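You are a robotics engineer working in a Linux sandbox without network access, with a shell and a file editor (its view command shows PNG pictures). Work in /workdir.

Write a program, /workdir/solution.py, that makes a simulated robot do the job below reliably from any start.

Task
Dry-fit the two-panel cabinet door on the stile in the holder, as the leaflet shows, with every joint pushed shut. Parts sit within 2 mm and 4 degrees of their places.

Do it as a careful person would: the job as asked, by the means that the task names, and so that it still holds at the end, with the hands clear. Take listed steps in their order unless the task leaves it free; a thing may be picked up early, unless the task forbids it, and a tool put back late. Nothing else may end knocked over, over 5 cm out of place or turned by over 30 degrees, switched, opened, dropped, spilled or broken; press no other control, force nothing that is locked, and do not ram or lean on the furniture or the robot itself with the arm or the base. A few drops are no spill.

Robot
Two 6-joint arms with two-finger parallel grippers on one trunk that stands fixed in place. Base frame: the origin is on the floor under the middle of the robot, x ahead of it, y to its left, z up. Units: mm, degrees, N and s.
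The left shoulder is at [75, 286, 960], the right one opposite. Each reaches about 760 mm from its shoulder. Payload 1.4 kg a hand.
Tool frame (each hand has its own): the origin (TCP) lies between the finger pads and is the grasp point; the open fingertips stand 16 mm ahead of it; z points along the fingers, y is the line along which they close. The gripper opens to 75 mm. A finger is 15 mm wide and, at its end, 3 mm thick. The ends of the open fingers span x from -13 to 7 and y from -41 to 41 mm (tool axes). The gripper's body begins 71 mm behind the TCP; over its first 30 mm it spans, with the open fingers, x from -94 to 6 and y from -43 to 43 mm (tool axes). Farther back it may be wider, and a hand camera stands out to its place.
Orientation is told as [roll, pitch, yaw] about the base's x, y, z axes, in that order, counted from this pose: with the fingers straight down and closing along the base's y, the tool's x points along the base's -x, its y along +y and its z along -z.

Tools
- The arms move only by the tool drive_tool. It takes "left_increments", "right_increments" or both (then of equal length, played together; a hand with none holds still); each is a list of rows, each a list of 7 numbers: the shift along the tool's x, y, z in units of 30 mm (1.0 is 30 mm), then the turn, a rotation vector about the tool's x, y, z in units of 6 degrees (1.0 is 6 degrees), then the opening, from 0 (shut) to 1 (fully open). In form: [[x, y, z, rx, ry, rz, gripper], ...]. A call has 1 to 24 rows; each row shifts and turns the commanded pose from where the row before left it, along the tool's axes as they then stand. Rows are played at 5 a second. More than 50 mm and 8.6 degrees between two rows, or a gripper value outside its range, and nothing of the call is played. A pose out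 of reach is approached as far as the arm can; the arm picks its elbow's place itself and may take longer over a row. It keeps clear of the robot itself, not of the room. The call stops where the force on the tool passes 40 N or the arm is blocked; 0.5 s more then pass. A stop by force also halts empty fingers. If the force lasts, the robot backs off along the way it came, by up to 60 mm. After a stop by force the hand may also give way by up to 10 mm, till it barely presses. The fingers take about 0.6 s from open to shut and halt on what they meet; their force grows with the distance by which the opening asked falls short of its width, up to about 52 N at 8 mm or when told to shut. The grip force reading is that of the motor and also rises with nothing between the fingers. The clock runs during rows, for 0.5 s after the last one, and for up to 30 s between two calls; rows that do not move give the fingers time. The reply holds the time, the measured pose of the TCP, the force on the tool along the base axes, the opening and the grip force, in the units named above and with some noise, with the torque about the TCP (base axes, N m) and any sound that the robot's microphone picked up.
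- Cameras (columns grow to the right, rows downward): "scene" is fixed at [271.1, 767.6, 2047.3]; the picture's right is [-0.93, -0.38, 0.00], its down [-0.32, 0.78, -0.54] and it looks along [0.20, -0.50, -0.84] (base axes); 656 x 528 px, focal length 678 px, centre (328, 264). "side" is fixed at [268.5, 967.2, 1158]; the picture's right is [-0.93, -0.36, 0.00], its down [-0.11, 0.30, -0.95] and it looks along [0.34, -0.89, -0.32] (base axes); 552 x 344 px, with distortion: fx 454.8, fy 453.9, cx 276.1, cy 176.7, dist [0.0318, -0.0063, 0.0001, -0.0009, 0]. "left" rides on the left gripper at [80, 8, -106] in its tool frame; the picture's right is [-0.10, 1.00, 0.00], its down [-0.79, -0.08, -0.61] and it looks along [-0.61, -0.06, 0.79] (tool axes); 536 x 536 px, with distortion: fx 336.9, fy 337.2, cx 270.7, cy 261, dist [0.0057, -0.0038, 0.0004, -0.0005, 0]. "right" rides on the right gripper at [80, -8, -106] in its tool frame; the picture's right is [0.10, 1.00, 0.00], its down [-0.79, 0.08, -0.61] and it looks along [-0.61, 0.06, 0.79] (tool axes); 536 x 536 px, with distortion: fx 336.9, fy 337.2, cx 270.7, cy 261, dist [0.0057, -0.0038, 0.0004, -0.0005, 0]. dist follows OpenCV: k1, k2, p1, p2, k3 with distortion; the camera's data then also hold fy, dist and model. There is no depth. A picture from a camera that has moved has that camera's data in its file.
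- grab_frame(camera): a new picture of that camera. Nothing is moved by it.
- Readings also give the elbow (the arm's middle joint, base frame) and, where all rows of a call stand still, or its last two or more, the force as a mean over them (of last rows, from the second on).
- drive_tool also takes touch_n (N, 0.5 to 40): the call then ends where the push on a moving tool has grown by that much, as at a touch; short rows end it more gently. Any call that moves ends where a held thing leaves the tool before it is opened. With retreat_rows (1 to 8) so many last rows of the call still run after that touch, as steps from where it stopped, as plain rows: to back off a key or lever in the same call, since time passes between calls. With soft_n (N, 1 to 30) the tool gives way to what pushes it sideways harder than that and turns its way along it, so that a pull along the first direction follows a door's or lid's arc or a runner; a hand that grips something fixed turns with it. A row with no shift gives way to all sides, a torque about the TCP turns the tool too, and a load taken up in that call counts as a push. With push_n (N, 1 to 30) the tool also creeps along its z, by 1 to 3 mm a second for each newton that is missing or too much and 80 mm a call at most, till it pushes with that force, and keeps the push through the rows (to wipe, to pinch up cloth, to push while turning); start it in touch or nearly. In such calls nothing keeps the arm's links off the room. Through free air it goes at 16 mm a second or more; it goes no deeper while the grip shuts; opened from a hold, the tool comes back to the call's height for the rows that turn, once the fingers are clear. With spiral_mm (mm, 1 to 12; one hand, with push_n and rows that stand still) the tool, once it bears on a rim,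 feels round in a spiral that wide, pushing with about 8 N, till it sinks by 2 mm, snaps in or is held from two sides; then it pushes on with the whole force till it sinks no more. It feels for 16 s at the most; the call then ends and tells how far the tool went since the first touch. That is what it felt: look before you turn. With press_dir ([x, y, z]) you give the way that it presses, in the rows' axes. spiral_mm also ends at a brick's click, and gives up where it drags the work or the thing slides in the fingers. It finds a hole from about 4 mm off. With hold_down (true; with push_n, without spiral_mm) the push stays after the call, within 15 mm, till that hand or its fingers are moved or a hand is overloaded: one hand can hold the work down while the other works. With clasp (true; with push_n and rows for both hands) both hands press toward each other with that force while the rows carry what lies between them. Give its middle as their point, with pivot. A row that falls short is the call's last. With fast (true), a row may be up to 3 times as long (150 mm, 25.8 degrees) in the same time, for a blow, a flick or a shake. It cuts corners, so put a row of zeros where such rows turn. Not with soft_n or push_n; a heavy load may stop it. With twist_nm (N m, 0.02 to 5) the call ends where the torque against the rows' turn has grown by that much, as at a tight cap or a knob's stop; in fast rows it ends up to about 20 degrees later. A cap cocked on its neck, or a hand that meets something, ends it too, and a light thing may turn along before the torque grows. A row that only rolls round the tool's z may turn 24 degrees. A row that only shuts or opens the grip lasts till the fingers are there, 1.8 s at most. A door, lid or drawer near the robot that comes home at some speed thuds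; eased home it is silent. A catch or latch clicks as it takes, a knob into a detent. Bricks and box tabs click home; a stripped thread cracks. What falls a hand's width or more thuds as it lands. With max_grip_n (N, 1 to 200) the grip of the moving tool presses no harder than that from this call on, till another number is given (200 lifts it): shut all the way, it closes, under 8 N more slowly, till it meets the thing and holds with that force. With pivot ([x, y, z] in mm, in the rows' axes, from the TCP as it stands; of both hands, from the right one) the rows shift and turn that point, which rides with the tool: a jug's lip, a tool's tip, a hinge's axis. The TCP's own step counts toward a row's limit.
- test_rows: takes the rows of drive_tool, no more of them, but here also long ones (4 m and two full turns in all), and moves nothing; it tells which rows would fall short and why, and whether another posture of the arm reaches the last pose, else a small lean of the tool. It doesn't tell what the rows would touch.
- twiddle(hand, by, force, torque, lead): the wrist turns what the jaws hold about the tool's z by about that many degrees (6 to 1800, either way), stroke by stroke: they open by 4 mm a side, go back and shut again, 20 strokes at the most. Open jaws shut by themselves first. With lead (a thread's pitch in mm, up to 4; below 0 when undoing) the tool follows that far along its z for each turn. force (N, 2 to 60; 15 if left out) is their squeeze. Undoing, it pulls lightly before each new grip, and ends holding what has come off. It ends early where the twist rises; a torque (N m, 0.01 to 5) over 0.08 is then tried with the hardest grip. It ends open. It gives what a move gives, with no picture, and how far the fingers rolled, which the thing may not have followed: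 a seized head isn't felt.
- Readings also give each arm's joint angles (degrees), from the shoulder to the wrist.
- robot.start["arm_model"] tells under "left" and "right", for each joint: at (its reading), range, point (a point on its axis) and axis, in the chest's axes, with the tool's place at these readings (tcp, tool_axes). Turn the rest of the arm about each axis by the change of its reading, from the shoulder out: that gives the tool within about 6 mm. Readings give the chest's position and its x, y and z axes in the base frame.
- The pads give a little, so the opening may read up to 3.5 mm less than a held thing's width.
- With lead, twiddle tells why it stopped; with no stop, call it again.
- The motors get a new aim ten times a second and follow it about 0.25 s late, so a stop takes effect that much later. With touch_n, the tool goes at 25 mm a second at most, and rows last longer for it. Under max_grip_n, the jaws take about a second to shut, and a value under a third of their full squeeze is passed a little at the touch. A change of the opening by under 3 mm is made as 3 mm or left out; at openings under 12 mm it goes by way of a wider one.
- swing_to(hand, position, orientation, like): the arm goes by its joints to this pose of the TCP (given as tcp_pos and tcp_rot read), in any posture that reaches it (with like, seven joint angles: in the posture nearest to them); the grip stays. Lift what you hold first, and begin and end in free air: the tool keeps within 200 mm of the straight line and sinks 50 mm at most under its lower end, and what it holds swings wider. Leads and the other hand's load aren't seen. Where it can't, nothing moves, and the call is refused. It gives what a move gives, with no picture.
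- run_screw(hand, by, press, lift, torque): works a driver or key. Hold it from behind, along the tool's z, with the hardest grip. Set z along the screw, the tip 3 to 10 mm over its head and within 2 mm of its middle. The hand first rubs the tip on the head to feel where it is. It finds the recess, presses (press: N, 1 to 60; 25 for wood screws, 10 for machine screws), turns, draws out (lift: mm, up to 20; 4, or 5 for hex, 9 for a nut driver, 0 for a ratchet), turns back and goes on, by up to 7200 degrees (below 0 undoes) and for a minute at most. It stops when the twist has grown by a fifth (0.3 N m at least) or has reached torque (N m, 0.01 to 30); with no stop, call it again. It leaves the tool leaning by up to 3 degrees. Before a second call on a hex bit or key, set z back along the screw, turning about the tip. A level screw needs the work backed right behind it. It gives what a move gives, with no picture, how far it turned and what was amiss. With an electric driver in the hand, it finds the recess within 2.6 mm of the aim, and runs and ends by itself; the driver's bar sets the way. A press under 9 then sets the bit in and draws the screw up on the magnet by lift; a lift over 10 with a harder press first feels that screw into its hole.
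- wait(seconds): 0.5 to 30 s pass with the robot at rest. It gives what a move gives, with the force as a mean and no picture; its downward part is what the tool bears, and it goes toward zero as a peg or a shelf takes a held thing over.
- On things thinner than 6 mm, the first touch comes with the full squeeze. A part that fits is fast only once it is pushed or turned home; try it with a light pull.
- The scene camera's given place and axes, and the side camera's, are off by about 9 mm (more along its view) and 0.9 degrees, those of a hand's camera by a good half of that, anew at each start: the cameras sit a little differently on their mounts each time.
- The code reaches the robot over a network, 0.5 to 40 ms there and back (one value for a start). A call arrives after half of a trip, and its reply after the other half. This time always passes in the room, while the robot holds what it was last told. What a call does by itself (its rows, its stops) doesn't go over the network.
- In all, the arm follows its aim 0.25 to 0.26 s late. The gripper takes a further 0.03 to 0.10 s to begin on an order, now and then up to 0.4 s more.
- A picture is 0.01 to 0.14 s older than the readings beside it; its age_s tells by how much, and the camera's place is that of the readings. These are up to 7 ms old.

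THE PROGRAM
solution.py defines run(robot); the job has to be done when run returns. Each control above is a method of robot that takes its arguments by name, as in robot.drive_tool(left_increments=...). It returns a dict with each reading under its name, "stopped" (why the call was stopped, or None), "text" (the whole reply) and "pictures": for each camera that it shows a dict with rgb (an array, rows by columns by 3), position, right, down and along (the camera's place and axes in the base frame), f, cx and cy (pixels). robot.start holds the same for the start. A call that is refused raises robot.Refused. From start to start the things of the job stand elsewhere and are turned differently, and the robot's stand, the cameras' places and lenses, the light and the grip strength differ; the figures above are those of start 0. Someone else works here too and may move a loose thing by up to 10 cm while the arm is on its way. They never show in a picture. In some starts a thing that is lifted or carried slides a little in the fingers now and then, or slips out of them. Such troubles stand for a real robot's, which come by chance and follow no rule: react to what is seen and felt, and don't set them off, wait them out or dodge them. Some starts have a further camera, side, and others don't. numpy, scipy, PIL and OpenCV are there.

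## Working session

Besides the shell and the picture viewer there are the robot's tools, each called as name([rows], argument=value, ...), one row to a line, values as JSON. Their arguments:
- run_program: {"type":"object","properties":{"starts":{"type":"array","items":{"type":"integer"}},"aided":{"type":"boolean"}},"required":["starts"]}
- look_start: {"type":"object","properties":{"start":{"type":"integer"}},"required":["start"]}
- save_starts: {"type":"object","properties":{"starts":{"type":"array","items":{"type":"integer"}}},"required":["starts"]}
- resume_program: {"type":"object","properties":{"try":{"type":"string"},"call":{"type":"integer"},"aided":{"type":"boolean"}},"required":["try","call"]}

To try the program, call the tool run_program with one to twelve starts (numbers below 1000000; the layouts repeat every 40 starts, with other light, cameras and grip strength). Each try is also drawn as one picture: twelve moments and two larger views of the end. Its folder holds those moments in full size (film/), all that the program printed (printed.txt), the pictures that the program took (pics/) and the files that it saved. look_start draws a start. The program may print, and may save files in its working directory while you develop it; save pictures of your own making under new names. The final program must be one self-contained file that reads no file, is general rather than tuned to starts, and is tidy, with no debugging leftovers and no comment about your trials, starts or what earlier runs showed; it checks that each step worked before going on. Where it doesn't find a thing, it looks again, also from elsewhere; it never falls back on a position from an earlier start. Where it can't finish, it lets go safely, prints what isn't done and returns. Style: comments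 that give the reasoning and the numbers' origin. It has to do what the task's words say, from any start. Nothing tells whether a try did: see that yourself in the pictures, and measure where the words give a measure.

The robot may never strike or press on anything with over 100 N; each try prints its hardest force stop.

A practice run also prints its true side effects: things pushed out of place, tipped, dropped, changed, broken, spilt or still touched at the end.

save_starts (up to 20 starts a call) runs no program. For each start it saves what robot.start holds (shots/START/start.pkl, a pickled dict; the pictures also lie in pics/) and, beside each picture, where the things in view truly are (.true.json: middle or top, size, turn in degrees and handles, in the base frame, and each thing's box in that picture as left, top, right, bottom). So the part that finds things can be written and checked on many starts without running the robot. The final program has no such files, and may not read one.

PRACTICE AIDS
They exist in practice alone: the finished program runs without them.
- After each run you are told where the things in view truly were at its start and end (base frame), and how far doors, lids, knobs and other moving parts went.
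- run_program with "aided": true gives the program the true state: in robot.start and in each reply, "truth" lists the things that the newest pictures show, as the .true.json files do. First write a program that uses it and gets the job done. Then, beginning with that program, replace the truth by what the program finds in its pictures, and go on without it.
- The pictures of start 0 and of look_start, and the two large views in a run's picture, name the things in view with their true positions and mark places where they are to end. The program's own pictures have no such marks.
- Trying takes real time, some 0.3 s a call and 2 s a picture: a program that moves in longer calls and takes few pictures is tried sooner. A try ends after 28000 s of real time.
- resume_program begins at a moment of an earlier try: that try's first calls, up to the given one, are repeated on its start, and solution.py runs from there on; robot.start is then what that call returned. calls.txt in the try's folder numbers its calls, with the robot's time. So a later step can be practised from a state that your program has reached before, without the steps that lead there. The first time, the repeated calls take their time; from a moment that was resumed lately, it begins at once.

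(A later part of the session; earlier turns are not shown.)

View /workdir/runs/055_start2035/film.png

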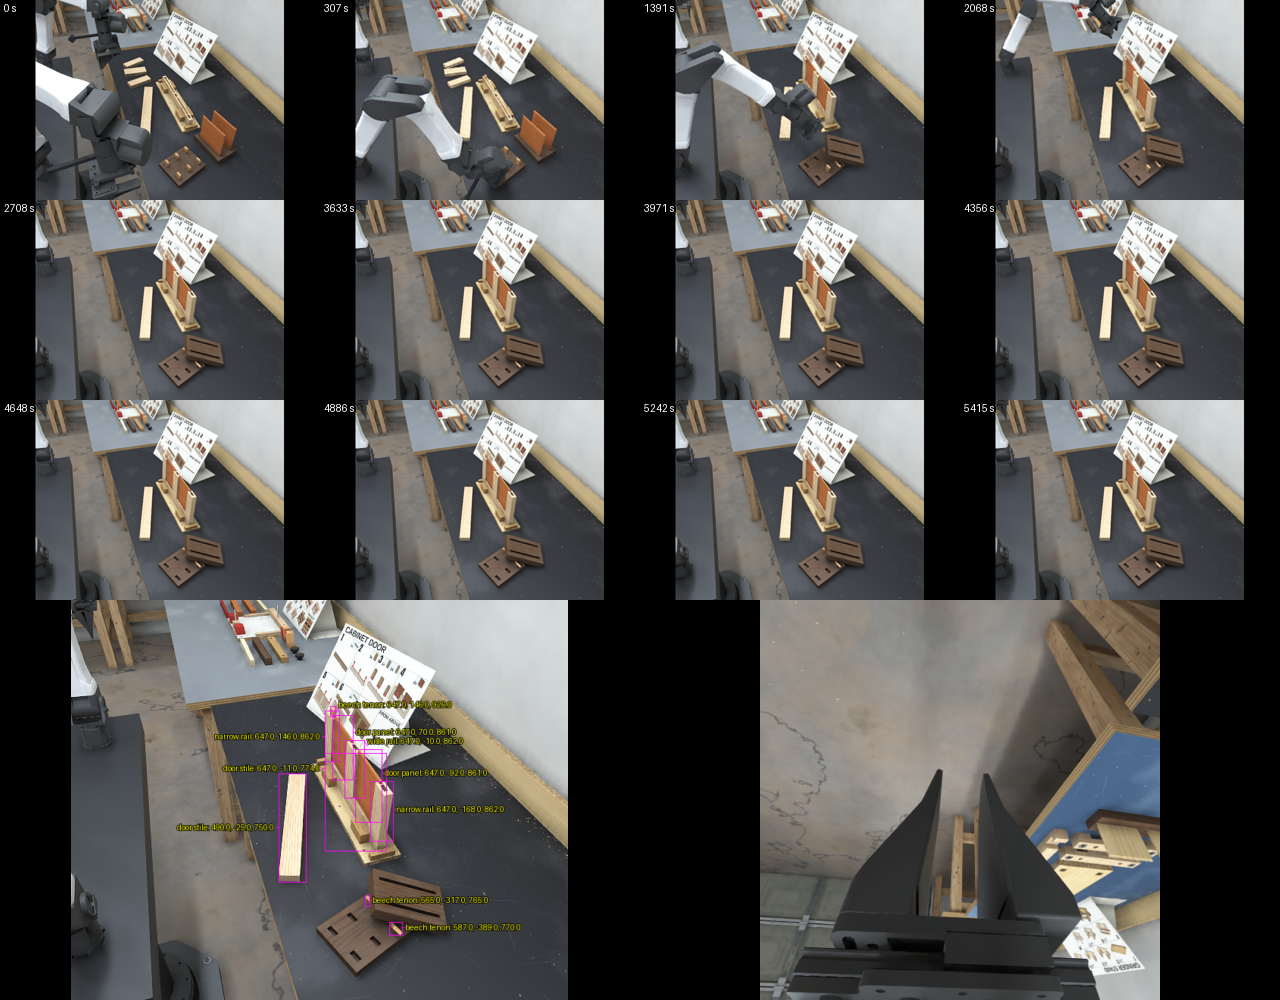

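```bash
cd /workdir; cat runs/055_start2035/printed.txt | head -80; echo ------; cat runs/055_start2034/printed.txt | head -80; echo -----; cat runs/055_start2036/printed.txt | head -60
```

```text
lower stile: in, to 0.1 mm
lower left tenon: in, to 0.0 mm
lower middle tenon: in, to 0.7 mm
lower right tenon: in, to 0.7 mm
left rail: in, to 0.0 mm
middle rail: in, to 0.0 mm
right rail: in, to 0.2 mm
setback: the jaws did not close on the panel
left panel: in, to 1.1 mm
setback: the jaws did not close on the panel
right panel: in, to 1.4 mm
setback: not found: stand
setback: not found: stand
setback: not found: stand
upper left tenon: in, to 0.0 mm
setback: not found: stand
setback: not found: block
setback: not found: block
setback: not found: block
setback: not found: block
setback: not found: block
setback: not found: block
setback: not found: block
setback: not found: block
setback: not found: block
not done: upper middle tenon, upper right tenon, upper stile
setback: not found: block
setback: not found: block
setback: not found: block
setback: not found: block
not done: the panels' stand is not back in its place
------
lower stile: in, to 0.0 mm
lower left tenon: in, to 0.0 mm
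lower middle tenon: in, to 0.0 mm
lower right tenon: in, to 0.3 mm
left rail: in, to 0.1 mm
middle rail: in, to 0.0 mm
right rail: in, to 0.3 mm
setback: the left panel has not gone into its seat
setback: the left arm was stopped: stopped in row 24 (left hand): the held thing left the tool; the commanded pose is now the measured one
setback: the left arm does not reach
setback: the panel is not where it should be
setback: the left arm does not reach
setback: the panel does not go in
setback: the panel does not go in
setback: the right arm does not reach
setback: the panel does not go in
setback: the panel is not where it should be
not done: left panel, right panel, upper left tenon, upper middle tenon, upper right tenon, upper stile
-----
lower stile: in, to 0.3 mm
lower left tenon: in, to 0.3 mm
lower middle tenon: in, to 0.0 mm
lower right tenon: in, to 0.0 mm
left rail: in, to 0.9 mm
setback: the rail is not where it should be
setback: the rail is not where it should be
setback: the left arm does not reach
setback: the left arm does not reach
setback: the rail is not where it should be
setback: the left arm was stopped: stopped in row 2 (left hand): the force on the tool passed its limit at 40 N (the readings are from after the stop); the commanded pose is now the measured one
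middle rail: in, to 0.0 mm
setback: the left arm was stopped: stopped in row 7 (left hand): the held thing left the tool; the commanded pose is now the measured one
right rail: in, to 0.6 mm
setback: the jaws did not close on the panel
right panel: in, to 1.0 mm
left panel: in, to 1.1 mm
upper left tenon: in, to 0.0 mm
upper middle tenon: in, to 0.0 mm
upper right tenon: in, to 0.0 mm
upper stile: in, to 0.1 mm
upper stile: in, to 0.1 mm
The door is together.
setback: no hand reaches where the stand has to be pushed
setback: no hand reaches where the stand has to be pushed
setback: no hand reaches where the stand has to be pushed
setback: no hand reaches where the stand has to be pushed
not done: the panels' stand is not back in its place
```

```bash
cd /workdir; wc -l src/*; cat src/i_skills*
```

```text
     8 src/0_header.txt
   100 src/a_geometry.py
   183 src/b_shapes.py
   248 src/c_vision.py
   159 src/d_hand.py
   302 src/e_arm.py
   209 src/f_parts.py
   401 src/g_cell.py
   244 src/h_plan.py
   376 src/i_skills.py
   588 src/j_fitting.py
   442 src/k_finding.py
   153 src/l_job.py
  3413 total


# ---------------------------------------------------------------------------
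# Taking a part, and passing it from hand to hand
# ---------------------------------------------------------------------------

PINCHING = 6                            # a grip (N) that lifts a part but lets it follow its guides
TIPS = np.array([0, 0, 14.0])           # the point of the shut fingers that pushes things along


def clamp(arm, part, width):
    """Shuts the jaws and, if they close on the part, notes how it must now lie between them."""
    before = part.T
    arm.jaws(0)
    if not -4.5 < arm.width - width < 2.5:
        raise Setback(f"the jaws did not close on the {part.name}")
    arm.other.held, part.carrier, part.examined, part.jammed = None, None, False, 0
    arm.held, arm.grasp, arm.gripped, arm.failures = part, squared(inv(before) @ arm.tool()), width, 0


def glance(cell, arm):
    """The hand's own camera mostly tells well enough how a part lies in its jaws."""
    fit = cell.look([arm], [cell.in_jaws(arm)], 20)
    arm.held.examined = fit.support([arm.held])[0] > GOOD


def check_grip(cell, arm):
    """The other hand looks at a held part from the side, as it may have slid far in the jaws."""
    part, results = arm.held, []
    with contextlib.suppress(NoWay):
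        gap = cell.gaps(arm, arm.q)
        arm.move(shift(-25 * (8 < gap < 40), 0, 40 * (gap < 40)) @ arm.tool())
    with contextlib.suppress(NoWay):
        cell.watch(arm.other, apply(part.T, part.shape.vertices), across=arm.tool()[:3, ::2].T,
                   ranges=(260, 340, 420))
    views, grasp = [cell.view(hand) for hand in cell.arms], arm.grasp
    for x, z, angle in zip(*grid(*[(0, -30, 30)] * 3)):
        arm.grasp = tipped(grasp, grasp[:3, 1], angle) @ shift(x, 0, z)
        if (np.abs(apply(arm.grasp, PINCH)) < part.shape.half + 10).all():
            fit = Fit(views, [part], cell.bodies, [cell.in_jaws(arm, 12, 12)]
                      + [in_space(view, 1.5, 0.4) for view in views], 45)
            wrong = part.kind.lopsided and groove_contrast(cell, views, part) < -PLAIN_TO_SEE
            results.append((fit.evidence([part]), inv(part.T @ TWIST if wrong else part.T) @ arm.tool()))
            good = fit.support()[0] > GOOD + 0.1
            fit.place(0 * fit.x)
            if good:
                break
    arm.grasp = max(results, key=lambda result: result[0], default=(0, grasp))[1]
    say('check grip', np.array([e for e, _ in results]), log6(inv(grasp) @ arm.grasp))
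    part.examined = cell.look(cell.arms, [cell.in_jaws(arm)], 12, views).found
    if not part.examined:
        arm.grasp = grasp
        arm.carry()


def close_in(cell, arm, goal, approach, freedoms, least=0.38):
    """Brings the fingers to a goal in two stages, each after a look; trays show only faintly."""
    for stop, mm, reach in ((approach - 21, 8, 30), (0, 2, 10)):
        cell.locate([arm], freedoms(mm), reach, least)
        off = log6(inv(goal()) @ arm.tool())[:3]
        if norm(off[:2]) > 3:
            arm.move(goal() @ shift(z=off[2]))
        arm.settle(goal() @ shift(z=-stop))


def reach_for(cell, arm, part, grasp, approach):
    """Brings the open jaws round a loose part."""
    def goal():
        return approach.pose(arm, part.T, grasp)

    cell.park(arm.other)
    arm.jaws(approach.opening(grasp.width))
    cell.travel(arm, goal() @ shift(z=-grasp.approach))
    cell.group(part)[0].examined = False        # until the close look has borne it out
    close_in(cell, arm, goal, grasp.approach, lambda mm: cell.loose(part, mm))
    cell.group(part)[0].examined = True


def take(cell, plan, part):
    arm, grasp = plan.arm, plan.grasp
    reach_for(cell, arm, part, grasp, plan.approach)
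    lift = shift(z=max(part.kind.lift, part.jammed))
    lifted = lift @ plan.approach.pose(arm, part.T, grasp)
    if part.jammed and part.shape is PANEL:     # gripped hard, it would bind and lift the rails
        arm.jaws(0, PINCHING)
        arm.move(lifted, speed=5)
        part.T = lift @ part.T
    clamp(arm, part, grasp.width)
    say('clamped', arm.width, log6(inv(grasp.T) @ arm.grasp))
    arm.move(lifted)
    glance(cell, arm)
    say('lifted', part.examined, part.T[:3, 3], part.T[:3, 0], part.T[:3, 2], [t for t in true(cell, part.name) if norm(t[0] - part.T[:3, 3]) < 60])


def hand_over(cell, plan, part):
    giver, taker, taken = plan.arm, plan.arm.other, plan.taken
    if ball_gap(giver.balls(giver.solve(plan.meeting @ giver.grasp)[0]), ARM_RADII,
                taker.balls(), ARM_RADII) < 60:
        cell.park(taker)
    cell.travel(giver, plan.meeting @ giver.grasp)
    taker.jaws(min(taken.width + 16, OPEN))
    cell.travel(taker, part.T @ taken.T @ shift(z=-taken.approach))
    close_in(cell, taker, lambda: part.T @ taken.T, taken.approach,
             lambda mm: [in_space(part, mm, mm / 2)], 0.56)
    clamp(taker, part, taken.width)
    draw_back(giver, part)
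    glance(cell, taker)


def put_down(cell, arm):
    """Lays the held part on a free spot of the bench, as flat as the grasp allows."""
    part, count = arm.held, 3000
    R = (rz(cell.rng.uniform(0, 360, count)) @ rx(15 * cell.rng.integers(24, size=count))
         @ ry(90 * cell.rng.integers(4, size=count)))
    places = cell.holder.T[:3, 3] + cell.rng.uniform((-190, -500, 0), (100, 500, 0), (count, 3))
    places[:, 2] = TABLE + np.abs(R[:, 2]) @ part.shape.half
    T = pose(R, places)
    q, leeway = arm.solve(np.array([T, shift(z=30) @ T]) @ arm.grasp)
    i = np.flatnonzero(leeway.min(0) > 5)
    room = body_gap(apply(T[i], part.kind.balls), part.kind.radii, cell.obstacles(part), bench=False)
    gap = body_gap(arm.balls(q[0, i], arm.width + 14), ARM_RADII, cell.obstacles(part))
    cost = places[i, 2] / 5 - room / 20 + cramp(np.minimum(gap, room - 8), leeway.min(0)[i])
    if not np.isfinite(cost).any():
        raise Setback(f"there is no room to put the {part.name} down")
    goal = T[i[cost.argmin()]] @ arm.grasp
    cell.park(arm.other)
    cell.travel(arm, shift(z=30) @ goal)
    arm.move(shift(z=-2) @ goal, speed=4)
    arm.held, part.examined = None, False
    arm.relax()
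    draw_back(arm, part)


def draw_back(arm, part):
    arm.jaws(arm.width + 15)
    arm.retreat(arm.tool() @ shift(z=-part.kind.way_out(arm.grasp) - 3))


def rakes(cell, part):
    """Ways to hook a finger behind a stile's nearer end and to draw that toward the shoulder.

    Each has a cost, the arm, its opening and its poses, and the stile's new place: it turns about
    its far end, by a degree for every 6 mm. With the jaws open, the hand gets farther.
    """
    middle, outline = part.T[:3, 3], apply(part.T, STILE.vertices) - part.T[:3, 3]
    # The holder stays put, and the door's own parts may be nudged. At first a finger's room is left
    # beside the other things, on which the stile might also topple.
    others = [body for body in cell.bodies if body.shape in (BLOCK, LEAFLET, STAND)]
    margin = max(24 - 8 * cell.setbacks, 0)
    heading, dip, roll, depth, clear = grid(range(-40, 41, 10), (34, 40, 46, 54, 63, 75),
                                            range(-120, 121, 30), (8, 13), (3, 6, 9, 13))
    for (opening, end, longest), arm in itertools.product(
            ((0, 160, 65), (40, 171, 45), (50, 171, 45)), cell.arms):
        sight, along = middle - (60, 300 * arm.side, 0), unit(part.T[:3, 0] * (1, 1, 0))
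        along, away = (way * np.sign(way @ sight) for way in (along, np.cross(Z, along)))
        edge = middle - end * along + away * (outline @ away).max() + Z * outline[:, 2].max()
        lengths = np.arange(0, longest + 1, 5)
        turned = about(middle + 180 * along, rz(lengths / 6 * np.cross(along, away)[2])) @ part.T
        room = body_gap(apply(turned, part.kind.balls), part.kind.radii, others, bench=False)
        last = np.cumprod(room >= min(room[0] - 2, margin)).sum() - 1
        R = rz(np.arctan2(away[1], away[0]) / DEG + heading) @ ry(dip - 90) @ DOWN @ rz(roll)
        slope = np.arctan2(-R[:, 2, 2], R[:, :, 2] @ away)      # of the fingers, across the stile
        behind = depth / np.tan(slope) + clear / np.sin(slope)
        T = (pose(R, edge + np.outer(behind, away) - np.outer(depth, Z) - R @ TIPS)
             @ shift(y=-opening / 2 * np.sign(R[:, :, 1] @ (away + Z))))
        path = pose(EYE, np.outer(np.linspace(0, -lengths[last], 5), away))[:, None] @ T
        cost = (strain(arm, np.array([T @ shift(z=-45), T @ shift(z=-20), T]), opening, cell.obstacles())
                + strain(arm, path[::2], opening, cell.obstacles(part)) + behind / 40 - depth / 12)
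        if np.isfinite(cost).any() and lengths[last] >= 15:
            yield cost.min() + opening / 40, arm, opening, path[:, cost.argmin()], turned[last]


def rake(cell, part):
    """A stile that no hand gets in line with is drawn nearer, and turned to point at the robot."""
    if not (options := list(itertools.islice(rakes(cell, part), 2))):
        raise NoWay("no hand gets behind the stile")
    _, arm, opening, path, place = min(options, key=lambda option: option[0])
    say('rake %.1f' % _, arm.name, opening, log6(part.T), log6(path[0]), true(cell, 'stile'))
    hands, way = inv(part.T) @ path, unit((path[-1] - path[0])[:3, 3])
    cell.park(arm.other)
    cell.shut(arm)
    arm.jaws(opening)
    cell.travel(arm, path[0] @ shift(z=-45))
    part.examined = False
    close_in(cell, arm, lambda: part.T @ hands[0], 45, lambda mm: cell.loose(part, mm))
    say('hooked', (arm.tool() - part.T @ hands[0])[:3, 3], arm.force, true(cell, 'stile'))
    for stand in [body for body in cell.bodies if body.shape is STAND]:
        if overlaps(apply(place, STILE_KIND.balls), [stand], 28):       # it may be pushed along
            cell.displaced.setdefault(stand, stand.T)
            stand.examined = False
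    arm.through(list(arm.solve(part.T @ hands)[0]), 6, point=TIPS, force=0.7 * (way - Z))
    say('raked', (arm.tool() - part.T @ hands[-1])[:3, 3], arm.force)
    arm.retreat(shift(*6 * (Z - way)) @ arm.tool() @ shift(z=-45))
    part.T = place
    cell.park(arm)
    cell.lose(part)                     # it may also have tipped over


# ---------------------------------------------------------------------------
# Sliding the stand round where no hand gets in line with its panels, and back again
# ---------------------------------------------------------------------------

GRIP_RADIUS = 75.0      # of the stand's friction on the bench: 50 if spread evenly, 90 at the corners
IN_PLACE = 0.85         # of the 50 mm and 30 degrees that the stand may end out of place
# Grips on a panel's upright edges, deep enough to hold when they come at a slant.
HANDLES = np.array([flip @ T for flip in HALF_TURNS[:2] for T, _, _ in
                    grips(1, [(42, 0, z) for z in (0, 30, 58)], fan(-X, 1, (-6, -20, -35)), 3)])


class Stroke:
    """A push with the shut fingertips along `way` at a spot on the stand's side, in the stand's frame.

    The stand turns about a fixed pivot through the poses `path`, and the hand turns with it.
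    """

    def __init__(self, spot, way, length):
        self.spot, self.way, self.length, lever = spot, way, length, np.cross(spot, way)[2]
        pivot = np.cross(Z, way) * GRIP_RADIUS ** 2 / lever
        angle = length * lever / (GRIP_RADIUS ** 2 + lever ** 2)
        self.path = about(pivot, rz(np.linspace(0, angle / DEG, 5)))

    def short_of(self, hand):
        return shift(*-22 * self.way) @ hand

    def choose_hand(self, cell, stand):
        """The cost of this push, with the arm and the hand's pose that are best for it."""
        group = cell.group(stand)
        others, places = cell.obstacles(*group), stand.T @ self.path
        heading, dip, roll = grid(np.arctan2(self.way[1], self.way[0]) / DEG + np.arange(-45, 46, 15),
                                  (25, 35, 45, 60, 75), range(-90, 91, 45))
        R = rz(heading) @ ry(dip - 90) @ DOWN @ rz(roll)
        hands = pose(R, self.spot - R @ TIPS)
        start = stand.T @ self.short_of(hands)
        pushing = np.array([*(places[::2, None] @ hands), places[-1] @ hands @ shift(z=-40)])
        costs = [strain(arm, np.array([start @ shift(z=-40), start]), 0, others + group)
                 + strain(arm, pushing, 0, others) for arm in cell.arms]
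        arm, hand = np.unravel_index(np.argmin(costs), np.shape(costs))
        return np.min(costs) if slides_freely(places, others) else np.inf, cell.arms[arm], hands[hand]

    def play(self, cell, stand, arm, hand):
        cell.park(arm.other)
        cell.shut(arm)
        cell.travel(arm, stand.T @ self.short_of(hand) @ shift(z=-40))
        stand.examined = False
        close_in(cell, arm, lambda: stand.T @ self.short_of(hand), 40, lambda mm: cell.loose(stand, mm))
        places = stand.T @ self.path
        # It takes about 1 N to slide the empty stand.
        arm.through(list(arm.solve(places @ hand)[0]), 6, point=TIPS, force=places[2, :3, :3] @ self.way)
        slide_to(cell, stand, places[-1])
        say('stroke', self.length, log6(stand.T), log6(inv(stand.T @ hand) @ arm.tool()))
        arm.retreat(shift(*-8 * stand.T[:3, :3] @ self.way) @ arm.tool() @ shift(z=-35))


STROKES = [Stroke(STAND.half * (side * EYE[axis] + end * EYE[1 - axis]) + 4 * Z,
                  rz(slant) @ EYE[axis] * -side, length)
           for axis, side, end, slant, length in itertools.product(
               (0, 1), (-1, 1), (-0.8, -0.5, -0.2, 0.2, 0.5, 0.8), (-15, 0, 15), (15, 25, 38, 52, 70))]


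def displacement(home, T):
    way = log6(inv(home) @ T)
    return np.maximum(norm(way[..., :2]) / 50, np.abs((way[..., 5] + 90) % 180 - 90) / 30)


def stand_room(places, others):
    rim = np.column_stack(grid(np.linspace(-65, 65, 6), np.linspace(-40, 40, 4), [0]))
    return body_gap(apply(places, rim), np.full(len(rim), 12), others, bench=False)


def slides_freely(places, others):
    room = stand_room(places, others)
    return room.min() >= min(room[0], 6)


def slide_to(cell, stand, T):
    """Notes that the stand has slid to about T; it has to be looked at again."""
    level = pose(rz(np.arctan2(T[1, 0], T[0, 0]) / DEG), (*T[:2, 3], stand.T[2, 3]))
    motion, stand.examined = level @ inv(stand.T), False
    for body in cell.group(stand):
        body.T = motion @ body.T


def plan_drag(cell, stand, home):
    """An arm, a panel, a handle on it, the slant at which that is reached, and the stand's new place."""
    group = cell.group(stand)
    others, slants = cell.obstacles(*group), np.arange(-60, 61, 7.5)
    x, y, angle = cell.rng.normal((-18, 0, 0), (26, 20, 30), (1500, 3)).T
    places = shift(x, y) @ home @ pose(rz(angle))
    places = places[stand_room(places, others) > 8]
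    handles = np.array([inv(stand.T) @ upward(panel.T) @ HANDLES for panel in group[1:]])
    held = {arm: strain(arm, places[None, :, None, None] @ handles, 26, others) for arm in cell.arms}
    # A place is good if all panels are easy to take there, and it is near the old one, or else one
    # push away from the robot brings the stand back.
    pushed = displacement(home, places[:, None] @ np.array([stroke.path[-1] for stroke in STROKES]))
    pushed[places[:, 0, :3] @ np.array([stroke.way for stroke in STROKES]).T < 0.6] = np.inf
    out = displacement(home, places)
    worth = np.minimum(*held.values()).min(2).sum(1) + np.where(
        out < IN_PLACE - 0.05, 0.2 * out, 0.3 + 0.1 * out + np.maximum(pushed.min(1) - 0.5, 0))
    options = []
    for arm in cell.arms:
        first = tipped(stand.T @ handles, Z, slants[:, None, None, None])
        costs = (strain(arm, np.array([first, first @ shift(z=-42)]), 48, cell.obstacles())
                 + (slants[:, None, None] / 90) ** 2 + HANDLES[:, 2, 3] / 600)      # high up, it tips
        for s, p, h in np.argwhere(np.isfinite(costs)):
            way = log6(inv(first[s, p, h]) @ places @ handles[p, h])
            total = (costs[s, p, h] + worth + held[arm][:, p, h] / 2
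                     + norm(way * (1, 1, 1, 2, 2, 2)) / 800)
            options += [(total[n], arm, p, h, slants[s], first[s, p, h], way[n])
                        for n in cheapest(total, 6)]
    for _, arm, p, h, slant, first, way in sorted(options, key=lambda option: option[0])[:300]:
        path = first @ exp6(np.linspace(0, way, 5))
        swept = np.vstack([tipped(stand.T @ handles[p, h], Z, np.linspace(0, slant, 4)[:, None]), path])
        if (slides_freely(swept @ inv(handles[p, h]), others)
                and np.isfinite(strain(arm, path[:, None], 6, others))):
            say('drag %.2f' % _, arm.name, p, log6(HANDLES[h]), slant, log6(inv(home) @ path[-1] @ inv(handles[p, h])))
            return arm, group[1 + p], HANDLES[h], slant, path[-1] @ inv(handles[p, h])
    raise NoWay("the stand cannot be slid round")


def bring_round(cell, stand):
    """Pinches a panel's edge at a slant, which turns the stand into line, and drags it by that."""
    arm, panel, handle, slant, place = plan_drag(cell, stand, cell.displaced.setdefault(stand, stand.T))

    def goal():
        return tipped(upward(panel.T) @ handle, Z, slant)

    cell.park(arm.other)
    arm.jaws(48)
    cell.travel(arm, goal() @ shift(z=-42))
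    stand.examined = False
    close_in(cell, arm, goal, 42, lambda mm: cell.loose(panel, mm))
    grip = inv(stand.T) @ upward(panel.T) @ handle
    for opening in (30, 22, 14, 0):
        arm.jaws(opening)
        say('pinch', arm.width, arm.force)
    if abs(arm.width - 5) > 3:
        raise Setback("the jaws did not close on the panel")
    try:
        way = (place @ grip - arm.tool())[:3, 3] * (1, 1, 0)
        arm.move(place @ grip, speed=6, force=way / max(norm(way), 15) * 2)     # 2 N slide it
        arm.relax()
    finally:
        slide_to(cell, stand, arm.tool() @ inv(grip))
    say('dragged', log6(inv(place) @ stand.T), arm.force)
    arm.jaws(26)
    arm.retreat(arm.tool() @ shift(z=-42))


def push_toward(cell, stand, home):
    """Plays the stroke that leaves the stand nearest to its place."""
    best, choice = np.inf, None
    for stroke in STROKES:
        left = displacement(home, stand.T @ stroke.path[-1]) + stroke.length / 300
        if left < min(best, displacement(home, stand.T)):
            cost, arm, hand = stroke.choose_hand(cell, stand)
            if left + cost / 2 < best:
                best, choice = left + cost / 2, (stroke, arm, hand)
    if not choice:
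        raise NoWay("no hand reaches where the stand has to be pushed")
    stroke, arm, hand = choice
    say('poke', '%.2f' % best, arm.name, stroke.length, stroke.way, stroke.spot, log6(hand))
    stroke.play(cell, stand, arm, hand)


def put_back(cell):
    for stand, home in cell.displaced.items():
        for _ in range(5):
            survey(cell)
            if stand not in cell.bodies:
                raise Setback("the stand is not found")
            say('put back', '%.2f' % displacement(home, stand.T), log6(inv(home) @ stand.T))
            if displacement(home, stand.T) < IN_PLACE + 0.04 * cell.setbacks:
                break
            push_toward(cell, stand, home)
        else:
            raise Setback("the stand does not go back to its place")
```

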